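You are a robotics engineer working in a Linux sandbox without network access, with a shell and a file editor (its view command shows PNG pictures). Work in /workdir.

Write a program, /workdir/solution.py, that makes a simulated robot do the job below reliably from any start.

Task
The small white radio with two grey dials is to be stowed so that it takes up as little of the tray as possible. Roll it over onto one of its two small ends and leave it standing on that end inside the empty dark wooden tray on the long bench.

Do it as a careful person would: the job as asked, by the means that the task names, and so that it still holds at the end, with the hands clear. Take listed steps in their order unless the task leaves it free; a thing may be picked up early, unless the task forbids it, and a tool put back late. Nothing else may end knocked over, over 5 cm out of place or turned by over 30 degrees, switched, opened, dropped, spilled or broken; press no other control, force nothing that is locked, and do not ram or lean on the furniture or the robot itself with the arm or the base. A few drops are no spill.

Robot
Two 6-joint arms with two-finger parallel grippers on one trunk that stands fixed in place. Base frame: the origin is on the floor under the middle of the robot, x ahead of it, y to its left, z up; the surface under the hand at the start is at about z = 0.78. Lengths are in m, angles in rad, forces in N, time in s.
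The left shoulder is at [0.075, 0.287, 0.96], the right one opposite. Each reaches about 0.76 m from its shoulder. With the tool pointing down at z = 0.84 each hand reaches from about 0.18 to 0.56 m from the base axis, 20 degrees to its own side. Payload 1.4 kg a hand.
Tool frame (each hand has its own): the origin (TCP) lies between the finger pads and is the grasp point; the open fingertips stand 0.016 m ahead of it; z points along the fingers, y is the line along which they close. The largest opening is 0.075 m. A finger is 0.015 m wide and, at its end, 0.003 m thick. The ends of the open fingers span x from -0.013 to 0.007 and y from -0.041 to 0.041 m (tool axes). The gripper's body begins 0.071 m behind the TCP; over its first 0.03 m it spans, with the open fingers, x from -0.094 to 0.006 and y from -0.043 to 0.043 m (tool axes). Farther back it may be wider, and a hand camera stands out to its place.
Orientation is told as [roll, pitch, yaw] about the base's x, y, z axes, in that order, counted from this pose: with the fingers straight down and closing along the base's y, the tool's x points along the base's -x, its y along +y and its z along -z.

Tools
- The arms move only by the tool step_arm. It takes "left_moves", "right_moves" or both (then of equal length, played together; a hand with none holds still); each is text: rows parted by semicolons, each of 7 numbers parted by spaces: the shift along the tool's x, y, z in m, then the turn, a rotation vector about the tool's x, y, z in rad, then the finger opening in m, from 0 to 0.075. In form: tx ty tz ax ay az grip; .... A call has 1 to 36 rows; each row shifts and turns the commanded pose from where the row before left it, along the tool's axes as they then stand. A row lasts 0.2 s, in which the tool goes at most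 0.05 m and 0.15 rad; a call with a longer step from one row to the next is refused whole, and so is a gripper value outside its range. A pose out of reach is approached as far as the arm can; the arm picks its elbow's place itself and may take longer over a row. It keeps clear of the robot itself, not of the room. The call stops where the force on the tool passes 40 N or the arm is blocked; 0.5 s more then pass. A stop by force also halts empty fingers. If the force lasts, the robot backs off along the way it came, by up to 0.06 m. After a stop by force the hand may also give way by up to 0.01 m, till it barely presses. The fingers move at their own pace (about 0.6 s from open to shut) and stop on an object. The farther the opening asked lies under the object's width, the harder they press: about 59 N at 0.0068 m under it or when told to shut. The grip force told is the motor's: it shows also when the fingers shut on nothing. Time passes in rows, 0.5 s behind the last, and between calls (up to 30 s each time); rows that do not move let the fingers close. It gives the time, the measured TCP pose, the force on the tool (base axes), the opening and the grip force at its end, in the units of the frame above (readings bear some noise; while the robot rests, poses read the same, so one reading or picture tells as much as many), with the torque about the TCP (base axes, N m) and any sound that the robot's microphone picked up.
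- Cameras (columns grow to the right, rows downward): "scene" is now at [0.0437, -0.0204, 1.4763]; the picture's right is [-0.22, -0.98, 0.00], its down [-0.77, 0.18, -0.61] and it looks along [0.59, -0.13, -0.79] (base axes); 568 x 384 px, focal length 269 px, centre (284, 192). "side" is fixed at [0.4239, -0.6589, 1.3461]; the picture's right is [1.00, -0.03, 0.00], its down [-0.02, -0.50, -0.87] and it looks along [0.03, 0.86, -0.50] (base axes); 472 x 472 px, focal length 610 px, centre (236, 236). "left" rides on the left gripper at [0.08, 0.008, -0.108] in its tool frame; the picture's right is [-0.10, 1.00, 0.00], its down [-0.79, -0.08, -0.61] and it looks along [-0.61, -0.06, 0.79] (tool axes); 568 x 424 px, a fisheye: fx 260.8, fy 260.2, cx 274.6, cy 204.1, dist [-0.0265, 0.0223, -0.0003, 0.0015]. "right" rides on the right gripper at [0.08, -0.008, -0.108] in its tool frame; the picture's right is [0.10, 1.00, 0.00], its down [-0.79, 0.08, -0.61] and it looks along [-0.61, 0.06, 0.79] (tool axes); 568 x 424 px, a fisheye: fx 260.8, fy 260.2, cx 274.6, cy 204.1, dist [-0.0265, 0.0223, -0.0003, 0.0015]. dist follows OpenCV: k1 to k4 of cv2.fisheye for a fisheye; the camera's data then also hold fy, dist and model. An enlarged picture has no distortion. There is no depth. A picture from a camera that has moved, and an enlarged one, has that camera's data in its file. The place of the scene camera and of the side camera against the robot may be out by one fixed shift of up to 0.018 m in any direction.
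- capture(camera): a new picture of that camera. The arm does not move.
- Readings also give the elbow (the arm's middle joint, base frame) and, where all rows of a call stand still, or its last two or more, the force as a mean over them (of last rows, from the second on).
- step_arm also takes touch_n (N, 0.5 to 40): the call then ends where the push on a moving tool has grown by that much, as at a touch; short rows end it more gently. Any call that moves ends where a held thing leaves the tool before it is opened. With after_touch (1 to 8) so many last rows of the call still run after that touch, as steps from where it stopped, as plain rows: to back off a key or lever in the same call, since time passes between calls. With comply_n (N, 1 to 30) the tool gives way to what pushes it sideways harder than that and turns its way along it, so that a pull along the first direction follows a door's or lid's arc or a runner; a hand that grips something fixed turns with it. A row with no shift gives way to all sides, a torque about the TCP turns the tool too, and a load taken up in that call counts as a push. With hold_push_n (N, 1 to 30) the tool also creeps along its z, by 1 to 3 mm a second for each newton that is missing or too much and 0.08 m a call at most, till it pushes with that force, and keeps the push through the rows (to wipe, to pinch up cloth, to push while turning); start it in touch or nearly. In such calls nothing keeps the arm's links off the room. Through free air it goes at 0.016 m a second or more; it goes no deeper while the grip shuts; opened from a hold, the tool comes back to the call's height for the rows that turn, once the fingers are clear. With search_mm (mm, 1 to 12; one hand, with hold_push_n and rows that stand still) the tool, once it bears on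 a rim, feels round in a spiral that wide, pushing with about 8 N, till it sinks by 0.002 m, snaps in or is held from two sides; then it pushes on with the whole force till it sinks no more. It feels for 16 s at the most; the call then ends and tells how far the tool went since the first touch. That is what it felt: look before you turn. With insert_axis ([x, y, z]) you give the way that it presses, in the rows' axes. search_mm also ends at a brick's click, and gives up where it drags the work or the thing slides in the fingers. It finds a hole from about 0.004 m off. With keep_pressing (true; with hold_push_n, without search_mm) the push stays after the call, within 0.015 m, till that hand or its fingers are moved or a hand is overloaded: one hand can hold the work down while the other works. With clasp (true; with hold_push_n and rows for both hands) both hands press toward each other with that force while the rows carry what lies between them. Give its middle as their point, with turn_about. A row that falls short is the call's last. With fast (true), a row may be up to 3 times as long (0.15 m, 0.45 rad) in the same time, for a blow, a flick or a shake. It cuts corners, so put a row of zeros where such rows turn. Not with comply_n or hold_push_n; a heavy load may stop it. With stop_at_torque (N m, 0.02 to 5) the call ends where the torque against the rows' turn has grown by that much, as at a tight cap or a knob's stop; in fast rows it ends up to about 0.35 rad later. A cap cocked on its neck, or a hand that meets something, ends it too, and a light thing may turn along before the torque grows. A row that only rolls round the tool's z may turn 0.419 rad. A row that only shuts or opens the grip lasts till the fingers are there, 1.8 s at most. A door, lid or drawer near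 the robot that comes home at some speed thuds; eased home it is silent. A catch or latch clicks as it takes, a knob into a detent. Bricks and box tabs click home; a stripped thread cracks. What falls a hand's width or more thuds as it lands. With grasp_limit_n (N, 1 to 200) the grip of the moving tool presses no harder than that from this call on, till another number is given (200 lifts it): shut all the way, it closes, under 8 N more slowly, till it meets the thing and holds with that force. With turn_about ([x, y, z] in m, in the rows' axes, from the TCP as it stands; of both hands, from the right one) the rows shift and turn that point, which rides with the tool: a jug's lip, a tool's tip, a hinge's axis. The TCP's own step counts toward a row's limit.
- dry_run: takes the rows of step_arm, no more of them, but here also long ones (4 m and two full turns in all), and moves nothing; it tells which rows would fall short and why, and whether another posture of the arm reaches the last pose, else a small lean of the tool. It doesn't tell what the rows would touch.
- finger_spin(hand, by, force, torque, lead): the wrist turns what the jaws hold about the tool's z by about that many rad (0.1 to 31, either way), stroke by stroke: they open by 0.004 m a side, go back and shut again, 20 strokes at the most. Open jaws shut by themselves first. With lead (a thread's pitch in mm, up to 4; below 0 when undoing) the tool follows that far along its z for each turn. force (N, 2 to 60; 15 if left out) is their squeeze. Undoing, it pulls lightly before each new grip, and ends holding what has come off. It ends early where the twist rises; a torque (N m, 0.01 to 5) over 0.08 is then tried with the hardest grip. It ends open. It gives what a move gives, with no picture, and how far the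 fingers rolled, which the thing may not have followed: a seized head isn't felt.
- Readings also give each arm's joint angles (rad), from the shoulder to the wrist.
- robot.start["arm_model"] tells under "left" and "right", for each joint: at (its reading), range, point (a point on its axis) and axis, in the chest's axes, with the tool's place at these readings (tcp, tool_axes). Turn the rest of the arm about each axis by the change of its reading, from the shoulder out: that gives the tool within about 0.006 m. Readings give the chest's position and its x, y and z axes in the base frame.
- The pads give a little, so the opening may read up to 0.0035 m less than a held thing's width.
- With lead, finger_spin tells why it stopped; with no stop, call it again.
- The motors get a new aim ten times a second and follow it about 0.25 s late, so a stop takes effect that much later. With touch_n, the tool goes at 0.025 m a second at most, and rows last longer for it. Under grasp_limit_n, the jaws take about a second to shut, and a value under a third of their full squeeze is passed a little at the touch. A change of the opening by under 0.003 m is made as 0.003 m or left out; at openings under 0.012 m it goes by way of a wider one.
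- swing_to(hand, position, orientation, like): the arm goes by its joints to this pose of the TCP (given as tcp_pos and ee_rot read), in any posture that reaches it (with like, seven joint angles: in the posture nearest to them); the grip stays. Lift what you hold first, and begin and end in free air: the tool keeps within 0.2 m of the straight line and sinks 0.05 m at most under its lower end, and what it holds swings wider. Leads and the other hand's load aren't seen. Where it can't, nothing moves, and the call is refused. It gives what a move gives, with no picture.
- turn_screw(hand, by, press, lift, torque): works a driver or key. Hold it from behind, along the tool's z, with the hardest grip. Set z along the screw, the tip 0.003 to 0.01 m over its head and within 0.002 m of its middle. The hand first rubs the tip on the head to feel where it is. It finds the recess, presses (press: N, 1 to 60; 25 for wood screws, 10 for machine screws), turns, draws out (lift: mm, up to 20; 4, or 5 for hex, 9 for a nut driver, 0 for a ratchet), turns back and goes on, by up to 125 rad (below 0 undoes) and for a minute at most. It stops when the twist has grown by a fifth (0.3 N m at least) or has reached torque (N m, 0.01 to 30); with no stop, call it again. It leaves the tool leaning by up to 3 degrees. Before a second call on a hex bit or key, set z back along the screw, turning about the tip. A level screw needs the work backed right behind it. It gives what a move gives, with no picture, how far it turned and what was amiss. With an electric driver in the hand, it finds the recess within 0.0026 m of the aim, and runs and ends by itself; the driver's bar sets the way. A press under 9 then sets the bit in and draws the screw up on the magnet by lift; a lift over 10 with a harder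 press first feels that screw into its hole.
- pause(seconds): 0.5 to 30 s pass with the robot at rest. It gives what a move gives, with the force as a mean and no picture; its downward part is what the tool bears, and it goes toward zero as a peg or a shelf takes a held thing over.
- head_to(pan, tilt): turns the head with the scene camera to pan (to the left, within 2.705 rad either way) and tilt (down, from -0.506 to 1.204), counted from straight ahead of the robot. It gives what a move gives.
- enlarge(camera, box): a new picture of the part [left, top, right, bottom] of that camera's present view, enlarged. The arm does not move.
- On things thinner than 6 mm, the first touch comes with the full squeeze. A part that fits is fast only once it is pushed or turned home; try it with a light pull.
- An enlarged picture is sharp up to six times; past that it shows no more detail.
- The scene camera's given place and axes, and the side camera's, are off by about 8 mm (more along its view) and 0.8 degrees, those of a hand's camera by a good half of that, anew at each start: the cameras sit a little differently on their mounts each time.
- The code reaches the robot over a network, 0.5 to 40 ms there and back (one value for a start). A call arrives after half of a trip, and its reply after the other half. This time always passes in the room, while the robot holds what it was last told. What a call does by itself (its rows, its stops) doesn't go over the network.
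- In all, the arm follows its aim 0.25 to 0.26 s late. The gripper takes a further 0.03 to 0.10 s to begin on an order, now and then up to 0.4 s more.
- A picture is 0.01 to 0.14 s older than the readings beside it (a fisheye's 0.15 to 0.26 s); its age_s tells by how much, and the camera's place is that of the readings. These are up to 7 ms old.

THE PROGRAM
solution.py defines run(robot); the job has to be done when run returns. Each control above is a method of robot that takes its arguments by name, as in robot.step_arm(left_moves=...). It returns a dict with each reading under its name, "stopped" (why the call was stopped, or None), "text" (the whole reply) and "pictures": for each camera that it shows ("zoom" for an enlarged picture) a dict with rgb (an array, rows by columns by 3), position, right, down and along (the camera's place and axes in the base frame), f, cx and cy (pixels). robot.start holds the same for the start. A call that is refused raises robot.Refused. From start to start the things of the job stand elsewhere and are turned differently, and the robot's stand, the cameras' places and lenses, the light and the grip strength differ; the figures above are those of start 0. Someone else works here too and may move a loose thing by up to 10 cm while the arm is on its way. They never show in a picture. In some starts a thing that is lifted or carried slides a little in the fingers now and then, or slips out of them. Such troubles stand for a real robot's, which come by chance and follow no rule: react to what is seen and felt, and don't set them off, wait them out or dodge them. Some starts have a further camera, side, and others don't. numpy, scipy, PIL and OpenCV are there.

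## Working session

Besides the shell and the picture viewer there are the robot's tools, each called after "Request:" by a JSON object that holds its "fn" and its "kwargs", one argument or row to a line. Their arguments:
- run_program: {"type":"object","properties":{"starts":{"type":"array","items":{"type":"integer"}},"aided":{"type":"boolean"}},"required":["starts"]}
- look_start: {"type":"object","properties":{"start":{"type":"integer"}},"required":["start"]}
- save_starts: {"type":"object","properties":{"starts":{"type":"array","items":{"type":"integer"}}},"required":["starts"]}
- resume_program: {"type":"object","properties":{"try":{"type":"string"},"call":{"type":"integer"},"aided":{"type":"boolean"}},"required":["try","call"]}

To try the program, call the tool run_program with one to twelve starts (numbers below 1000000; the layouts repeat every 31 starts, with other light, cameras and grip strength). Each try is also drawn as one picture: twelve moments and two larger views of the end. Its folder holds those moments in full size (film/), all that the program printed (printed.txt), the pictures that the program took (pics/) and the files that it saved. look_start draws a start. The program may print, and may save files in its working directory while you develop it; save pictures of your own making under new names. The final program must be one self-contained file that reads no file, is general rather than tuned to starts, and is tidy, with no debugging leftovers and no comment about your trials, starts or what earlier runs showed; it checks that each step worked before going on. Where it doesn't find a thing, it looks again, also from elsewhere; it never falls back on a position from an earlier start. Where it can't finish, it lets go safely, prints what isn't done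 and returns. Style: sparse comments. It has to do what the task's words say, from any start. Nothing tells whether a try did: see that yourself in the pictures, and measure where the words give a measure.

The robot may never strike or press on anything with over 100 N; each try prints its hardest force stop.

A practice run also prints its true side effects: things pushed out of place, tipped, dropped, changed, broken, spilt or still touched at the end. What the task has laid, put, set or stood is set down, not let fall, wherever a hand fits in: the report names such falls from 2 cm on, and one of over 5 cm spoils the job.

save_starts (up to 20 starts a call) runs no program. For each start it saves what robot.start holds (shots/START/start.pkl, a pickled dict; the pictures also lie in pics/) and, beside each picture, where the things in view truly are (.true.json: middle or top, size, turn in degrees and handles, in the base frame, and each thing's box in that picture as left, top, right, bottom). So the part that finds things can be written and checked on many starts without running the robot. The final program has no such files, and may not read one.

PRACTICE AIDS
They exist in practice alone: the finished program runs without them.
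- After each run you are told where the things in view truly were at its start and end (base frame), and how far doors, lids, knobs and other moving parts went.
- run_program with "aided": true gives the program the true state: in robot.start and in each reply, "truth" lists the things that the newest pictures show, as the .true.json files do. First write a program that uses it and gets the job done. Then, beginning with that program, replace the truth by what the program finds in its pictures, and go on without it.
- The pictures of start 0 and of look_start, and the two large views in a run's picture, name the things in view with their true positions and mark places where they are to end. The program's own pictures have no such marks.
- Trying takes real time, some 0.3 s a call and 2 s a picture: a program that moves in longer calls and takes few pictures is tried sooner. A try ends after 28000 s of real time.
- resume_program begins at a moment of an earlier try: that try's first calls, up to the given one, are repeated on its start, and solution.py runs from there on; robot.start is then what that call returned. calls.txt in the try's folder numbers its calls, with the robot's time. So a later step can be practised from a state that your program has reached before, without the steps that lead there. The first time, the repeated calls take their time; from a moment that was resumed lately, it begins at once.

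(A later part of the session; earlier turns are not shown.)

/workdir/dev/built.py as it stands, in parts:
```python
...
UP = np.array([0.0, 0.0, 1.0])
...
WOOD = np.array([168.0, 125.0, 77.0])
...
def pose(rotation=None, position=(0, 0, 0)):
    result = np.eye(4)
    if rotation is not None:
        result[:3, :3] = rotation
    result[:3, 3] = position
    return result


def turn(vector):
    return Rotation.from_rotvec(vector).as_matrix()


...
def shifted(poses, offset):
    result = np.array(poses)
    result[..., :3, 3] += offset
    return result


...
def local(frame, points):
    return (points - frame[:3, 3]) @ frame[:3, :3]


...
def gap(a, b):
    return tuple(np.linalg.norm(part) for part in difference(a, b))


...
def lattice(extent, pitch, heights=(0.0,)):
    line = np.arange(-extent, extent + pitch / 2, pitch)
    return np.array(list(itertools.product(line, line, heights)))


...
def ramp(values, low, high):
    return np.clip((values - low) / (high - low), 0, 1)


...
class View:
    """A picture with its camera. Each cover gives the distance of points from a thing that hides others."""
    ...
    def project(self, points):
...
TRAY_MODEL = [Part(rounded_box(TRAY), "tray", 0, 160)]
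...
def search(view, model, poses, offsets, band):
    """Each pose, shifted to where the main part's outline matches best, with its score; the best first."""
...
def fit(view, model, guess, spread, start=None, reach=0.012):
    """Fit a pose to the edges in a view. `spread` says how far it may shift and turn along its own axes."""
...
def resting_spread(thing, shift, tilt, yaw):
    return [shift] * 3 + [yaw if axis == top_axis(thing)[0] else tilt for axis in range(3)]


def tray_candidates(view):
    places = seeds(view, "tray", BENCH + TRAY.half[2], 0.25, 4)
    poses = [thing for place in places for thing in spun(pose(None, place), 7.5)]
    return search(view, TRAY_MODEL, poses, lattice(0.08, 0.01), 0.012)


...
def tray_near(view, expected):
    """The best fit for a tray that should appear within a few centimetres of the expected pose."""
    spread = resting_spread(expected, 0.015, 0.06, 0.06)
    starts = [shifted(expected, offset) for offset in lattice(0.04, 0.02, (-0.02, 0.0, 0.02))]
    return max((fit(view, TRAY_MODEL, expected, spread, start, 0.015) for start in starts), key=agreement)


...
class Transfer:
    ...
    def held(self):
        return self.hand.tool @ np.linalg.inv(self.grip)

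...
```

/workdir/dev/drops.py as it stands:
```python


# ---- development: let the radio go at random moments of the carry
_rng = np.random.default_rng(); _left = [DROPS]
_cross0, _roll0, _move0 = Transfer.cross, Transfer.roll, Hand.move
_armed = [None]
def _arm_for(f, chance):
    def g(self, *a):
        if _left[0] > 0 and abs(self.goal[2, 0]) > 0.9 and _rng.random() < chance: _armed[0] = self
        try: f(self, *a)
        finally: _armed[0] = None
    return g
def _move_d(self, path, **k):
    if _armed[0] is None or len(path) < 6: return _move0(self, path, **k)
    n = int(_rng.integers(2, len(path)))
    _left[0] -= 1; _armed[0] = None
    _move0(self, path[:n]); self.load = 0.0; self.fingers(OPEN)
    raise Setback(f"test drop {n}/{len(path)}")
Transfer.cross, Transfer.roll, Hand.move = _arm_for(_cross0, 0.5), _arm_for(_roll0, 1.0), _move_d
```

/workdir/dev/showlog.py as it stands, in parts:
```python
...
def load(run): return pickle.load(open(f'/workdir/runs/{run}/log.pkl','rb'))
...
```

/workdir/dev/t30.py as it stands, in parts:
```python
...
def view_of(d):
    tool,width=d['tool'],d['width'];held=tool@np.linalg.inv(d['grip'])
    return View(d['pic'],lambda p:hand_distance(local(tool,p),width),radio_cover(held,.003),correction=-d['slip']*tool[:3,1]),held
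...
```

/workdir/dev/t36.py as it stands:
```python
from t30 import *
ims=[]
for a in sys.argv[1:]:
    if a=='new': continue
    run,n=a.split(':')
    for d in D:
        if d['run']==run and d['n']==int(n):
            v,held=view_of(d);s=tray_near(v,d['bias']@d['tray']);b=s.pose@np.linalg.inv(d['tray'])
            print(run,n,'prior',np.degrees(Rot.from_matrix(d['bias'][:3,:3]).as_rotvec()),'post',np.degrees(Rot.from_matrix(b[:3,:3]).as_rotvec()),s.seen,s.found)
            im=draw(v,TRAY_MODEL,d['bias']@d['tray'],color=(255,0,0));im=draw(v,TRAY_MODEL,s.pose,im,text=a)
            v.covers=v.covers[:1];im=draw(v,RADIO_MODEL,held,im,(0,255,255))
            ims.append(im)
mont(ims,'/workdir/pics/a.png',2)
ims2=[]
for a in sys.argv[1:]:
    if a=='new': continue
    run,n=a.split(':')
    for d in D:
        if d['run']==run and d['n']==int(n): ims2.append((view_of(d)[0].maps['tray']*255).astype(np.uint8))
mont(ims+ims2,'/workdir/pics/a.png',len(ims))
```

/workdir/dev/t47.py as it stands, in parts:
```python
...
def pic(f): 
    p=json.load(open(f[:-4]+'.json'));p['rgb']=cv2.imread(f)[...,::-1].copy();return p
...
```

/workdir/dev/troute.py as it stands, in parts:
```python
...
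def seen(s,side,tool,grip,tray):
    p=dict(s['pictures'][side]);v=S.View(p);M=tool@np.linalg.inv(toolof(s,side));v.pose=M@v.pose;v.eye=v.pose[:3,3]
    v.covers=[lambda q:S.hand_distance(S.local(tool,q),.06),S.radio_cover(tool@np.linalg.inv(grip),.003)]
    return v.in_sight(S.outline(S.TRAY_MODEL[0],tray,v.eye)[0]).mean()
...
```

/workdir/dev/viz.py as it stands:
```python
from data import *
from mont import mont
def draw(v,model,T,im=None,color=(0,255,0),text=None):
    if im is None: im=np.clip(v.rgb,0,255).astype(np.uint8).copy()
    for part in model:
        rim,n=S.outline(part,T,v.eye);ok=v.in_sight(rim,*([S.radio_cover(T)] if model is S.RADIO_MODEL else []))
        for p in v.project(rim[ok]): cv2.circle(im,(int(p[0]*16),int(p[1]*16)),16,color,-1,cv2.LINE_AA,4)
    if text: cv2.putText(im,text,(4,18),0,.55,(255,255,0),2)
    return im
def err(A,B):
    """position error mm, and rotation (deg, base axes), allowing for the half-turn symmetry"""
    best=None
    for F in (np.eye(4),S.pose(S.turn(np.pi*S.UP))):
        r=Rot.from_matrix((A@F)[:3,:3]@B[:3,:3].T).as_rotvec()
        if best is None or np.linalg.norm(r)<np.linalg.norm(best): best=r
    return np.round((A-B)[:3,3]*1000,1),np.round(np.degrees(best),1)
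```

View /workdir/pics/a.png

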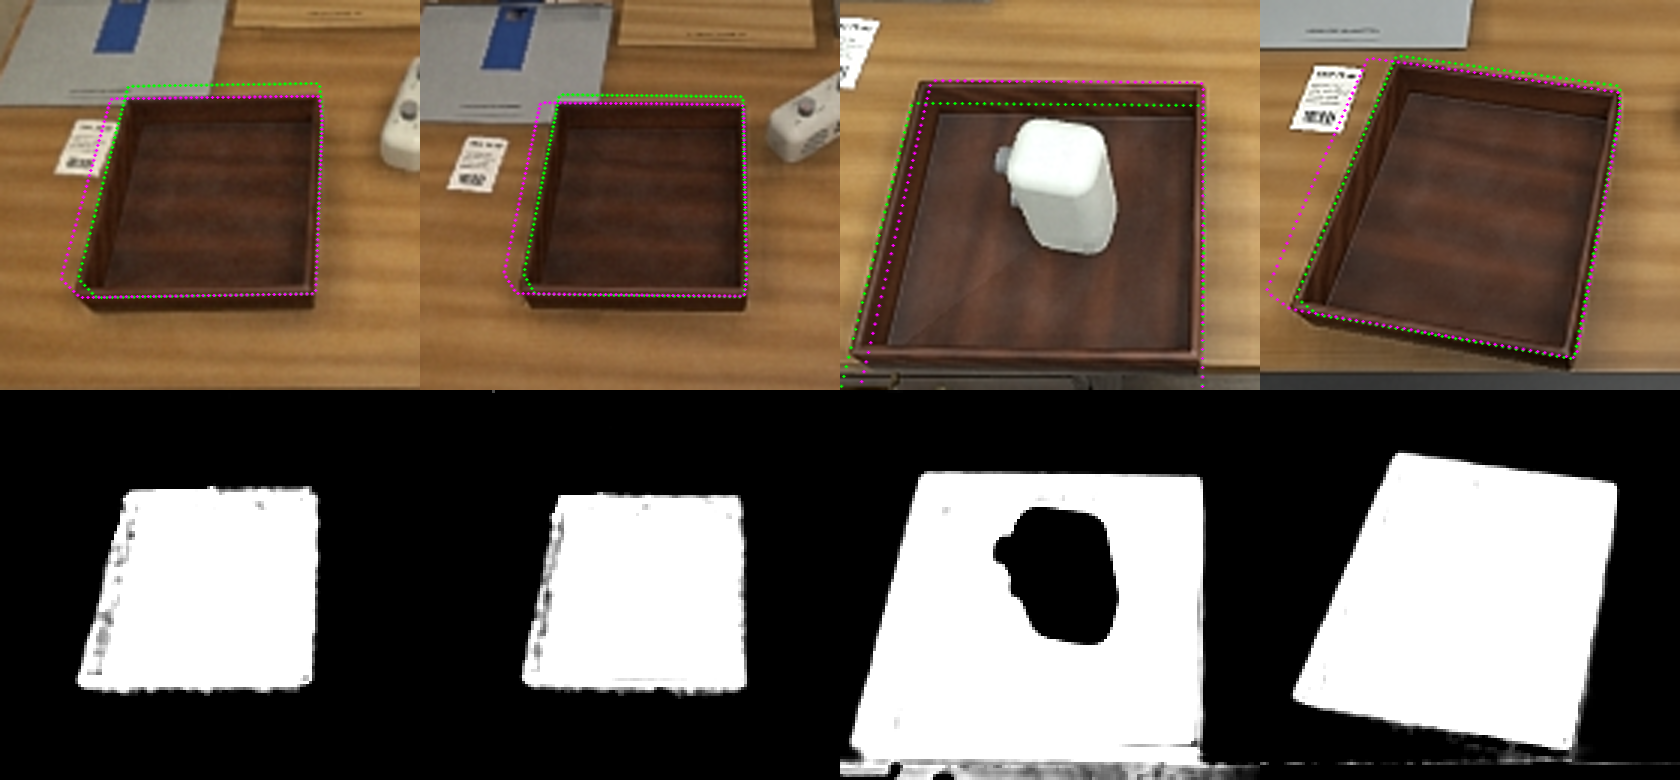

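```bash
cd /workdir/dev; cat > t49.py <<'E'
from t47 import *
R=pickle.load(open('t47.pkl','rb'))
for key in ('033_start18610/pics/006','030_start31/pics/006','032_start61/pics/050','033_start24812/pics/005'):
    run,f,fo,(a,b),T=[r for r in R if key in r[1]][0]
    v=View(pic(f));c=v.project(T[:3,3]).astype(int);print(key)
    y0={'033_start18610/pics/006':29,'030_start31/pics/006':29,'032_start61/pics/050':50,'033_start24812/pics/005':44}[key]
    for y in range(c[1]+y0,c[1]+y0+(20 if '61/' in key else 13)): print('  ',y,np.round(v.rgb[y,c[0]]),'light %.2f tray %.2f'%(v.maps['light'][y,c[0]],v.maps['tray'][y,c[0]]))
E
python t49.py
```

```text
033_start18610/pics/006
   234 [73. 45. 31.] light -0.81 tray 1.00
   235 [80. 50. 34.] light -0.72 tray 1.00
   236 [88. 56. 40.] light -0.61 tray 1.00
   237 [84. 52. 35.] light -0.68 tray 1.00
   238 [72. 40. 23.] light -0.92 tray 1.00
   239 [60. 32. 15.] light -1.14 tray 0.84
   240 [53. 27. 11.] light -1.28 tray 0.39
   241 [51. 28. 11.] light -1.27 tray 0.00
   242 [59. 34. 14.] light -1.07 tray 0.00
   243 [80. 52. 25.] light -0.68 tray 0.00
   244 [110.  78.  44.] light -0.30 tray 0.00
   245 [126.  90.  52.] light -0.16 tray 0.00
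   246 [129.  91.  50.] light -0.15 tray 0.00
030_start31/pics/006
   228 [65. 37. 25.] light -0.92 tray 1.00
   229 [77. 47. 35.] light -0.70 tray 1.00
   230 [91. 60. 46.] light -0.46 tray 0.88
   231 [84. 53. 37.] light -0.59 tray 1.00
   232 [68. 38. 22.] light -0.89 tray 1.00
   233 [56. 29. 14.] light -1.15 tray 0.52
   234 [48. 24. 10.] light -1.31 tray 0.18
   235 [47. 25. 10.] light -1.29 tray 0.00
   236 [56. 32. 15.] light -1.05 tray 0.00
   237 [76. 50. 28.] light -0.63 tray 0.00
   238 [100.  71.  43.] light -0.31 tray 0.00
   239 [110.  78.  47.] light -0.22 tray 0.00
   240 [112.  79.  46.] light -0.21 tray 0.00
032_start61/pics/050
   291 [75. 51. 40.] light -0.96 tray 1.00
   292 [81. 55. 42.] light -0.89 tray 1.00
   293 [95. 69. 56.] light -0.69 tray 1.00
   294 [96. 70. 58.] light -0.66 tray 1.00
   295 [74. 51. 40.] light -0.97 tray 1.00
   296 [55. 36. 26.] light -1.29 tray 1.00
   297 [50. 35. 26.] light -1.32 tray 1.00
   298 [54. 43. 35.] light -1.14 tray 1.00
   299 [65. 56. 49.] light -0.89 tray 0.82
   300 [68. 61. 55.] light -0.80 tray 0.53
   301 [56. 50. 44.] light -0.98 tray 0.71
   302 [66. 60. 53.] light -0.81 tray 0.61
   303 [76. 68. 61.] light -0.69 tray 0.58
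   304 [75. 67. 59.] light -0.71 tray 0.65
   305 [72. 64. 56.] light -0.75 tray 0.71
   306 [69. 62. 54.] light -0.78 tray 0.72
   307 [68. 61. 53.] light -0.80 tray 0.71
   308 [67. 60. 52.] light -0.82 tray 0.75
   309 [68. 59. 52.] light -0.83 tray 0.77
   310 [67. 58. 53.] light -0.84 tray 0.67
033_start24812/pics/005
   277 [76. 51. 39.] light -0.84 tray 1.00
   278 [76. 50. 38.] light -0.85 tray 1.00
   279 [83. 57. 45.] light -0.74 tray 1.00
   280 [82. 56. 44.] light -0.74 tray 1.00
   281 [62. 39. 27.] light -1.08 tray 1.00
   282 [43. 24. 13.] light -1.52 tray 0.66
   283 [37. 21. 10.] light -1.63 tray 0.04
   284 [43. 29. 16.] light -1.37 tray 0.00
   285 [62. 46. 30.] light -0.94 tray 0.00
   286 [85. 67. 49.] light -0.58 tray 0.16
   287 [94. 75. 55.] light -0.47 tray 0.07
   288 [97. 77. 55.] light -0.45 tray 0.00
   289 [99. 80. 58.] light -0.41 tray 0.00
```

```bash
cd /workdir/dev; cat > t50.py <<'E'
from t47 import *
import S
base=S.materials
def make(lo,hi,w0=.15,w1=.35):
    def materials(rgb):
        m=base(rgb)
        logs=np.log(rgb+3);red,green,blue=logs.transpose(2,0,1)
        bench=(red-blue>0.6)&(red-green<0.46*(red-blue))&(green>np.log(60));usual=np.log(WOOD)
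        red,green,blue=(logs-(np.median(logs[bench],axis=0)-usual if bench.sum()>500 else 0)).transpose(2,0,1)
        warmth,light=red-blue,green-usual[1];redness=(red-green)/np.maximum(warmth,.2)
        m['tray']=ramp(warmth,w0,w1)*np.maximum(ramp(redness,.44,.52),ramp(light,lo,hi))*ramp(light,-.2,-.5)*ramp(light,-2.6,-2.1)
        return m
    return materials
V={'base':base,'dark7':make(-.7,-1.),'dark8':make(-.8,-1.1),'dark6':make(-.6,-.9),'dark7w':make(-.7,-1.,.25,.45)}
R=pickle.load(open('t47.pkl','rb'))
def two(r):
    run,f,fo,_,T=r;out={}
    for k,m in V.items():
        S.materials=m;v=View(pic(f));g=min((g for _,g in tray_candidates(v)[:3]),key=lambda g:np.linalg.norm((g-T)[:3,3]));fits=[]
        for yaw in (0,np.pi/2):
            thing=search(v,TRAY_MODEL,[g@pose(turn(yaw*UP))],lattice(0.02,0.005),0.008)[0][1]
            fits.append(fit(v,TRAY_MODEL,thing,resting_spread(thing,0.02,0.012,0.1),reach=0.016))
        fits.sort(key=lambda s:-abs(s.pose[:3,0]@T[:3,0]));out[k]=(fits[0].found[0],fits[1].found[0],*((fits[0].pose-T)[:3,3]*1000))
    return out
if __name__=='__main__':
    with Pool(2) as P: O=P.map(two,R,4)
    for k in V:
        A=np.array([o[k] for o in O]);m=A[:,0]-A[:,1]
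        print(k,'wrong',(m<0).sum(),'margin<.1',(m<.1).sum(),'found pct',np.round(np.percentile(A[:,0],[0,5,25,50]),2),'err std',np.round(A[:,2:].std(0),1),'mean',np.round(A[:,2:].mean(0),1),[(R[i][0],np.round(A[i],2).tolist()) for i in np.argsort(m)[:3]])
E
timeout 570 python t50.py
```

```text
base wrong 5 margin<.1 11 found pct [0.64 0.74 0.88 0.94] err std [10.9  7.7  9. ] mean [1.8 1.3 5.3] [('032_start61', [0.64, 0.73, -47.66, -0.24, 7.54]), ('034_start18610', [0.64, 0.7, 18.86, 0.55, 4.67]), ('033_start18610', [0.71, 0.75, 19.21, 0.26, 3.96])]
dark7 wrong 0 margin<.1 4 found pct [0.66 0.87 0.94 0.98] err std [10.2  7.7  8.9] mean [1.  1.3 5.4] [('032_start61', [0.66, 0.62, -47.56, -0.23, 7.44]), ('032_start61', [0.8, 0.71, -20.98, 0.25, 3.96]), ('017_start30', [0.79, 0.71, 10.17, 6.78, 1.66])]
dark8 wrong 1 margin<.1 2 found pct [0.65 0.87 0.94 0.98] err std [10.2  7.7  8.9] mean [1.  1.3 5.4] [('032_start61', [0.65, 0.7, -47.59, -0.24, 7.47]), ('032_start61', [0.8, 0.71, -21.34, 0.12, 4.36]), ('031_start53', [0.83, 0.73, -10.34, 5.41, 12.53])]
dark6 wrong 1 margin<.1 4 found pct [0.67 0.87 0.94 0.98] err std [10.2  7.7  8.9] mean [1.  1.3 5.4] [('032_start61', [0.67, 0.71, -47.63, -0.24, 7.54]), ('017_start30', [0.78, 0.71, 10.1, 6.74, 2.0]), ('017_start30', [0.78, 0.71, 9.96, 6.75, 1.79])]
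dark7w wrong 1 margin<.1 1 found pct [0.52 0.89 0.95 0.98] err std [10.2  7.7  8.9] mean [1.1 1.3 5.3] [('032_start61', [0.52, 0.66, -47.19, -0.22, 7.27]), ('031_start53', [0.83, 0.73, -10.34, 5.41, 12.52]), ('022_start2', [0.87, 0.73, 7.07, 0.42, -0.84])]
```

```bash
cd /workdir/dev; cat > t51.py <<'E'
from t30 import *
from t50 import V,Pool
import S
def case(d):
    out=[]
    for k in('base','dark7','dark7w'):
        S.materials=V[k];view,held=view_of(d);s=tray_near(view,d['bias']@d['tray'])
        out.append((np.linalg.norm(d['tray'][:3,:3]@local(s.pose,held[:3,3])-d['rel']),abs((d['tray'][:3,:3]@local(s.pose,held[:3,3])-d['rel'])[2]),s.found[0]/max(s.seen[0],.01),s.found[0]))
    return out
if __name__=='__main__':
    DD=[d for d in D if int(d['run'][:3])>=22 and not d['run'].startswith('028')]
    with Pool(2) as P: A=np.array(P.map(case,DD,2))
    print(len(DD))
    for j,k in enumerate(('base','dark7','dark7w')):
        e,z,q,fo=A[:,j].T;print(k,'>10mm',(e>.01).sum(),'z>4mm',(z>.004).sum(),'median e',np.round(np.median(e)*1000,1),'q pct',np.round(np.percentile(q,[2,10,25,50]),2))
    for d,a in zip(DD,A):
        if a[:,0].max()>.008: print(d['run'],d['n'],[(round(x[0]*1000),round(x[1]*1000),round(float(x[2]),2)) for x in a])
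E
python t30.py new >/dev/null; timeout 570 python t51.py
```

```text
170
base >10mm 18 z>4mm 16 median e 1.9 q pct [0.57 0.87 0.93 0.98]
dark7 >10mm 15 z>4mm 16 median e 2.0 q pct [0.61 0.86 0.91 0.98]
dark7w >10mm 15 z>4mm 18 median e 2.1 q pct [0.61 0.81 0.89 0.97]
022_start21 24 [(4, 1, 0.77), (4, 1, 0.77), (9, 1, 0.73)]
024_start13 121 [(18, 4, 0.98), (18, 4, 0.98), (18, 4, 0.98)]
024_start13 124 [(8, 3, 1.0), (8, 3, 1.0), (8, 3, 1.0)]
024_start17 57 [(8, 7, 0.98), (9, 7, 1.0), (7, 7, 0.98)]
024_start19 26 [(10, 10, 0.79), (10, 10, 0.87), (10, 10, 0.87)]
024_start24 83 [(9, 9, 0.94), (9, 9, 0.96), (9, 9, 0.95)]
024_start4 70 [(22, 9, 0.86), (22, 9, 0.86), (22, 9, 0.86)]
024_start7 54 [(10, 0, 0.98), (9, 0, 0.92), (9, 0, 0.93)]
026_start4 65 [(10, 3, 0.45), (8, 4, 0.5), (1, 1, 0.55)]
027_start23 37 [(63, 37, 0.93), (63, 37, 0.98), (4, 0, 0.81)]
029_start23 56 [(63, 38, 0.97), (63, 38, 0.98), (62, 38, 0.92)]
029_start23 59 [(70, 43, 0.7), (70, 44, 0.8), (15, 5, 0.68)]
029_start23 68 [(71, 36, 0.88), (71, 36, 0.99), (71, 36, 0.8)]
029_start23 71 [(33, 12, 0.8), (73, 45, 0.76), (30, 9, 0.92)]
030_start32 37 [(21, 2, 0.91), (21, 2, 0.91), (21, 2, 0.91)]
030_start34 36 [(19, 3, 0.9), (19, 3, 0.9), (19, 3, 0.9)]
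030_start35 28 [(11, 1, 0.91), (5, 0, 0.99), (11, 1, 0.9)]
030_start35 34 [(9, 1, 0.9), (9, 1, 0.9), (4, 1, 0.98)]
030_start38 22 [(9, 1, 0.98), (9, 1, 0.98), (9, 1, 0.98)]
030_start39 39 [(11, 7, 0.96), (10, 6, 0.93), (10, 6, 0.93)]
030_start42 39 [(13, 8, 0.35), (13, 8, 0.35), (12, 5, 0.25)]
030_start42 47 [(55, 25, 0.0), (55, 25, 0.0), (55, 25, 0.0)]
031_start44 27 [(11, 3, 0.96), (10, 3, 0.94), (8, 3, 0.89)]
031_start45 22 [(6, 4, 0.89), (6, 4, 0.93), (12, 3, 0.88)]
031_start50 26 [(10, 2, 0.91), (11, 2, 0.87), (11, 2, 0.88)]
031_start52 34 [(22, 4, 0.93), (1, 0, 0.79), (1, 0, 0.81)]
031_start54 24 [(38, 38, 0.98), (38, 38, 0.98), (41, 40, 0.9)]
034_start3105 42 [(9, 4, 0.96), (9, 4, 0.96), (8, 4, 0.99)]
```

```bash
cd /workdir/dev; python t36.py 029_start23:56 031_start54:24 030_start42:39 030_start42:47; python -c "
from PIL import Image
i=Image.open('/workdir/pics/a.png');i.resize((int(i.width*.75),int(i.height*.75))).save('/workdir/pics/a.png')"; python rep.py -f 030_start42 | tail -22
```

```text
029_start23 56 prior [-0.2893  3.6453 -1.0259] post [0.6828 7.0759 1.2423] [0.4062] [0.3952]
031_start54 24 prior [0. 0. 0.] post [ 1.0431  0.5683 -3.4497] [0.3937] [0.3861]
030_start42 39 prior [3.4585 1.9666 0.04  ] post [ 2.3193  2.0825 -0.8583] [0.3187] [0.1122]
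030_start42 47 prior [3.4585 1.9666 0.04  ] post [3.4585 1.9666 0.04  ] [0.] [0.]
       27 true radio [0.4, -0.031, 0.815] tilt 0 foot 0.78 in tool [0.015, -0.004, 0.017] w 0.0749
       27 /sight_radio bias rot [ 2.2  1.5 -1.5] goal [0.429, 0.114, 0.859]
     27 grasp t 51.6 off [0.002, 0.008]
       32 true radio [0.4, -0.025, 0.915] tilt 16 foot 0.86 in tool [0.017, -0.0, 0.021] w 0.0598
       32 grip [0.018, 0.001, 0.01] lean 16
     32 cross t 58.5 off [0.001, 0.009]
       36 true radio [0.439, 0.125, 0.943] tilt 46 foot 0.865 in tool [0.019, -0.004, 0.024] w 0.0598
       36 grip [0.017, 0.0, 0.013] lean 19
       36 /sight_tray bias rot [3.5 2.  0. ] goal [0.429, 0.114, 0.859]
     36 roll t 63.9 off [0.006, 0.027]
       39 true radio [0.413, 0.126, 0.893] tilt 93 foot 0.816 in tool [0.023, -0.001, 0.021] w 0.0598
       39 grip [0.016, -0.0, 0.008] lean 21
   40 true radio [0.412, 0.126, 0.893] yaw 106.0 tilt 93 tray [0.401, 0.169]
       40 /sight_tray bias rot [3.5 2.  0. ] goal [0.429, 0.114, 0.859]
     40 touch_down t 73.9 off [0.003, 0.012]
       47 true radio [0.41, 0.129, 0.86] tilt 90 foot 0.784 in tool [0.02, 0.0, 0.021] w 0.0598
       47 grip [0.016, -0.0, 0.008] lean 21
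   48 true radio [0.41, 0.129, 0.86] yaw 176.0 tilt 90 tray [0.401, 0.169]
       48 /sight_tray bias rot [3.5 2.  0. ] goal [0.429, 0.114, 0.859]
     48 withdraw t 85.4 off [0.001, 0.004]
   54 true radio [0.409, 0.129, 0.859] yaw 83.0 tilt 90 tray [0.401, 0.169]
   55 survey radio [0.43, 0.123, 0.859] up [-1.  0.  0.] tray [0.422, 0.163]
```

View /workdir/pics/a.png

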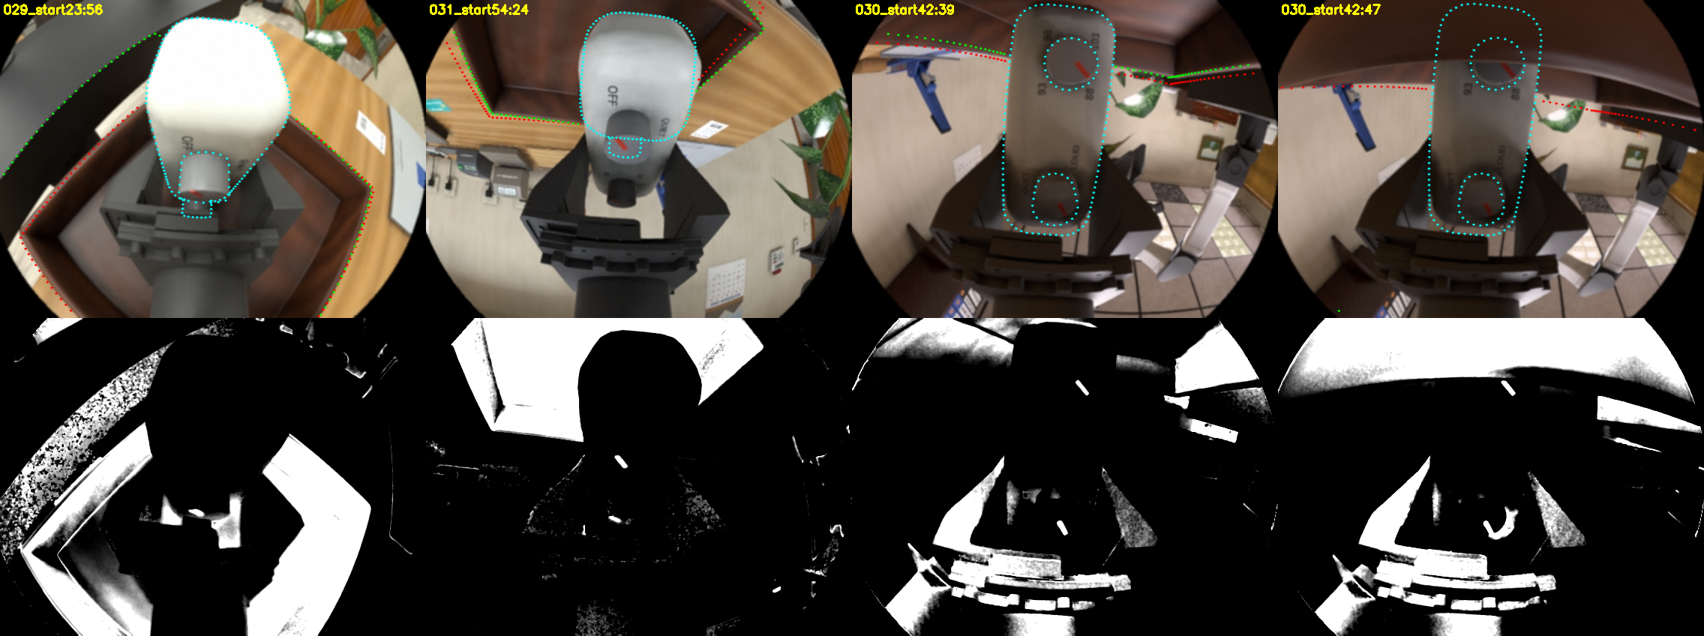

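```bash
cd /workdir/dev; cat > t52.py <<'E'
from t30 import *
from t50 import V,Pool,make
import S
def case(d):
    out={}
    for k in('dark7','dark7w'):
        S.materials=V[k];view,held=view_of(d);g=d['bias']@d['tray'];c=held[:3,3];sp=resting_spread(g,.015,.06,.06);rows=[]
        for o in lattice(0.04,0.02,(-0.02,0.0,0.02)):
            s=fit(view,TRAY_MODEL,g,sp,shifted(g,o),.015);e=d['tray'][:3,:3]@local(s.pose,c)-d['rel']
            rows.append((np.linalg.norm(e),abs(e[2]),s.seen[0],s.found[0],np.linalg.norm(local(s.pose,c)-local(g,c)),*gap(g,s.pose),np.linalg.norm(o)))
        out[k]=np.array(rows)
    return d['run'],d['n'],out
if __name__=='__main__':
    DD=[d for d in D if int(d['run'][:3])>=18 and not (d['run'].startswith('028') and d['n']<24)]
    with Pool(2) as P: A=P.map(case,DD,2)
    pickle.dump(A,open('t52.pkl','wb'));print(len(A))
E
timeout 578 python t52.py; python rep.py -f 031_start54 | sed -n 8,40p
```

```text
207
       10 /sight_radio bias rot [ 0.3 -0.  -4.1] goal [0.314, 0.084, 0.859]
       13 true radio [0.587, -0.161, 0.815] tilt 0 foot 0.78 in tool [0.009, 0.003, 0.044] w 0.0749
       13 /sight_radio bias rot [ 0.4  0.1 -3.8] goal [0.314, 0.084, 0.859]
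       15 true radio [0.587, -0.161, 0.815] tilt 0 foot 0.78 in tool [0.011, 0.001, -0.005] w 0.0749
       15 /sight_radio bias rot [-0.1 -0.7 -2.9] goal [0.314, 0.084, 0.859]
     15 grasp t 23.6 off [0.001, 0.002]
       20 true radio [0.587, -0.163, 0.92] tilt 7 foot 0.876 in tool [0.013, -0.001, -0.001] w 0.0601
       20 grip [0.004, 0.0, 0.005] lean 31
     20 cross t 30.3 off [0.002, 0.005]
       24 true radio [0.305, 0.085, 0.904] tilt 16 foot 0.848 in tool [0.02, -0.0, 0.013] w 0.0597
       24 grip [0.035, -0.0, 0.049] lean 72
       24 /sight_tray bias rot [ 1.   0.6 -3.4] goal [0.314, 0.084, 0.859]
     24 roll t 36.8 off [0.002, 0.008]
       27 true radio [0.334, -0.014, 0.917] tilt 37 foot 0.843 in tool [0.02, -0.007, 0.013] w 0.0597
       27 grip [0.011, -0.001, 0.021] lean 18
       27 /sight_tray bias rot [-0.7  2.8 -3.7] goal [0.33, 0.006, 0.859]
     27 roll t 45.2 off [0.002, 0.008]
       30 true radio [0.299, 0.083, 0.893] tilt 85 foot 0.813 in tool [0.016, -0.007, 0.014] w 0.0597
       30 grip [0.011, -0.0, 0.02] lean 17
       30 /sight_tray bias rot [-2.2  4.5 -0.7] goal [0.289, 0.087, 0.862]
     30 touch_down t 52.1 off [0.002, 0.008]
       36 true radio [0.288, 0.092, 0.862] tilt 85 foot 0.784 in tool [0.017, -0.008, 0.015] w 0.0597
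       36 grip [0.011, -0.0, 0.02] lean 17
       36 /sight_tray bias rot [-2.8  4.5 -0.9] goal [0.289, 0.087, 0.862]
     36 withdraw t 61.3 off [0.002, 0.014]
   42 true radio [0.289, 0.089, 0.859] yaw 29.0 tilt 90 tray [0.334, 0.038]
   43 survey radio [0.288, 0.083, 0.859] up [-1. -0. -0.] tray [0.333, 0.031]
```

```bash
cd /workdir/dev; cat > t53.py <<'E'
import pickle,numpy as np
A=pickle.load(open('t52.pkl','rb'))
rules={'agree':lambda r:2*r[:,3]-r[:,2]}
for w in (1,2,3,4,6):
    rules[f'agree-{w}d']=lambda r,w=w:2*r[:,3]-r[:,2]-w*r[:,4]
    rules[f'agree-{w}g']=lambda r,w=w:2*r[:,3]-r[:,2]-w*r[:,5]
for w in (1,2,3):
    rules[f'3f-2s-{w}g']=lambda r,w=w:3*r[:,3]-2*r[:,2]-w*r[:,5]
    rules[f'agree-{w}g-rot']=lambda r,w=w:2*r[:,3]-r[:,2]-w*r[:,5]-.5*r[:,6]
for k in('dark7','dark7w'):
    for name,f in rules.items():
        B=np.array([o[k][np.argmax(f(o[k]))] for _,_,o in A]);acc=(B[:,3]>.6*B[:,2])&(B[:,3]>.1)
        print(k,name.ljust(14),'>10',(B[:,0]>.01).sum(),'>20',(B[:,0]>.02).sum(),'z>4',(B[:,1]>.004).sum(),'z>10',(B[:,1]>.01).sum(),'rej',(~acc).sum(),'mean %.2f'%(1000*B[:,0].mean()))
f=rules['agree-2g']
for run,n,o in A:
    r=o['dark7'];b=r[np.argmax(f(r))];g=r[np.argmin(r[:,0])]
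    if b[0]>.012: print(run,n,np.round(b[:7],3),'best',np.round(g[:7],3))
E
python t53.py
```

```text
dark7 agree          >10 25 >20 13 z>4 25 z>10 13 rej 4 mean 6.78
dark7 agree-1d       >10 22 >20 14 z>4 22 z>10 14 rej 4 mean 6.69
dark7 agree-1g       >10 23 >20 13 z>4 23 z>10 13 rej 4 mean 6.69
dark7 agree-2d       >10 20 >20 10 z>4 20 z>10 11 rej 5 mean 5.73
dark7 agree-2g       >10 21 >20 10 z>4 21 z>10 11 rej 5 mean 5.75
dark7 agree-3d       >10 17 >20 6 z>4 20 z>10 9 rej 8 mean 4.88
dark7 agree-3g       >10 19 >20 6 z>4 20 z>10 9 rej 8 mean 4.96
dark7 agree-4d       >10 16 >20 6 z>4 21 z>10 9 rej 8 mean 4.87
dark7 agree-4g       >10 19 >20 6 z>4 20 z>10 9 rej 8 mean 4.96
dark7 agree-6d       >10 17 >20 7 z>4 22 z>10 9 rej 8 mean 4.94
dark7 agree-6g       >10 19 >20 6 z>4 20 z>10 8 rej 8 mean 4.95
dark7 3f-2s-1g       >10 32 >20 11 z>4 30 z>10 11 rej 7 mean 6.45
dark7 agree-1g-rot   >10 27 >20 11 z>4 29 z>10 10 rej 5 mean 6.25
dark7 3f-2s-2g       >10 32 >20 10 z>4 30 z>10 10 rej 8 mean 6.21
dark7 agree-2g-rot   >10 26 >20 8 z>4 29 z>10 9 rej 7 mean 5.72
dark7 3f-2s-3g       >10 30 >20 8 z>4 28 z>10 8 rej 8 mean 5.64
dark7 agree-3g-rot   >10 26 >20 6 z>4 29 z>10 8 rej 8 mean 5.31
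dark7w agree          >10 26 >20 8 z>4 28 z>10 9 rej 8 mean 5.47
dark7w agree-1d       >10 24 >20 7 z>4 26 z>10 7 rej 8 mean 5.09
dark7w agree-1g       >10 24 >20 6 z>4 26 z>10 6 rej 8 mean 5.04
dark7w agree-2d       >10 23 >20 8 z>4 25 z>10 8 rej 8 mean 5.29
dark7w agree-2g       >10 24 >20 8 z>4 26 z>10 8 rej 8 mean 5.33
dark7w agree-3d       >10 21 >20 7 z>4 24 z>10 8 rej 8 mean 5.19
dark7w agree-3g       >10 23 >20 7 z>4 26 z>10 8 rej 8 mean 5.25
dark7w agree-4d       >10 21 >20 8 z>4 25 z>10 8 rej 8 mean 5.25
dark7w agree-4g       >10 22 >20 7 z>4 26 z>10 8 rej 8 mean 5.45
dark7w agree-6d       >10 21 >20 7 z>4 24 z>10 9 rej 8 mean 5.24
dark7w agree-6g       >10 22 >20 6 z>4 26 z>10 7 rej 8 mean 5.25
dark7w 3f-2s-1g       >10 31 >20 8 z>4 31 z>10 7 rej 8 mean 5.63
dark7w agree-1g-rot   >10 28 >20 6 z>4 30 z>10 6 rej 8 mean 5.18
dark7w 3f-2s-2g       >10 30 >20 8 z>4 30 z>10 7 rej 8 mean 5.60
dark7w agree-2g-rot   >10 28 >20 7 z>4 30 z>10 7 rej 8 mean 5.43
dark7w 3f-2s-3g       >10 30 >20 8 z>4 30 z>10 7 rej 8 mean 5.55
dark7w agree-3g-rot   >10 27 >20 6 z>4 30 z>10 7 rej 8 mean 5.37
018_start23 112 [0.061 0.039 0.306 0.221 0.057 0.062 0.067] best [0.007 0.006 0.    0.    0.007 0.008 0.004]
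018_start23 175 [0.061 0.041 0.325 0.21  0.052 0.056 0.06 ] best [0.013 0.01  0.    0.    0.02  0.02  0.   ]
018_start23 213 [0.061 0.042 0.331 0.244 0.056 0.06  0.066] best [0.011 0.008 0.    0.    0.002 0.003 0.003]
018_start23 282 [0.013 0.001 0.35  0.296 0.011 0.005 0.061] best [0.007 0.006 0.331 0.28  0.007 0.006 0.019]
024_start13 121 [0.018 0.004 0.25  0.246 0.012 0.011 0.07 ] best [0.014 0.002 0.238 0.141 0.003 0.004 0.028]
024_start4 70 [0.022 0.009 0.594 0.508 0.037 0.029 0.079] best [0.007 0.007 0.588 0.425 0.019 0.013 0.067]
028_start22 37 [0.015 0.01  0.362 0.362 0.038 0.042 0.054] best [0.015 0.01  0.362 0.362 0.038 0.042 0.054]
028_start22 45 [0.014 0.009 0.344 0.344 0.038 0.042 0.056] best [0.005 0.004 0.369 0.355 0.035 0.041 0.079]
029_start22 22 [0.027 0.011 0.512 0.364 0.018 0.031 0.126] best [0.006 0.001 0.412 0.313 0.035 0.038 0.084]
029_start23 59 [0.07  0.044 0.562 0.453 0.012 0.011 0.016] best [0.015 0.005 0.544 0.358 0.05  0.05  0.021]
029_start23 68 [0.071 0.036 0.444 0.44  0.008 0.007 0.024] best [0.047 0.02  0.506 0.187 0.049 0.047 0.053]
029_start23 71 [0.073 0.045 0.588 0.444 0.008 0.007 0.027] best [0.034 0.013 0.45  0.332 0.044 0.047 0.068]
030_start32 37 [0.021 0.002 0.406 0.368 0.014 0.016 0.066] best [0.018 0.008 0.394 0.172 0.004 0.004 0.058]
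030_start34 36 [0.019 0.003 0.525 0.475 0.025 0.029 0.055] best [0.004 0.    0.531 0.447 0.019 0.022 0.045]
030_start42 39 [0.012 0.006 0.319 0.112 0.006 0.007 0.025] best [0.007 0.002 0.319 0.022 0.003 0.005 0.026]
030_start42 47 [0.019 0.013 0.319 0.121 0.015 0.017 0.067] best [0.011 0.002 0.325 0.    0.    0.    0.   ]
031_start54 24 [0.038 0.038 0.394 0.387 0.015 0.012 0.064] best [0.024 0.013 0.394 0.22  0.04  0.043 0.075]
```

```bash
cd /workdir && ls && cmp solution.py solution_032.py && echo same && wc -l src/*.py && cat build.sh
```

```text
build.sh
dev
pics
runs
shots
solution.py
solution_017.py
solution_032.py
src
src_v1
src_v2
src_v3
start0
summ.py
same
   92 src/a_base.py
   99 src/b_kin.py
  318 src/c_plan.py
  189 src/d1_cam.py
  112 src/d2_find.py
  126 src/e_motion.py
   99 src/f_survey.py
  272 src/g_job.py
 1307 total
#!/bin/bash
cd /workdir
if [ "$1" = final ]; then cat src/*.py > solution.py
elif [ "$1" = drops ]; then cat src/*.py dev/logwrap.py dev/drops.py | sed "s/\[DROPS\]/[$2]/" > solution.py
else cat src/*.py dev/logwrap.py $2 > solution.py; fi
python -m pyflakes solution.py 2>/dev/null; python -c "import ast;ast.parse(open('solution.py').read())"; wc -l solution.py
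```

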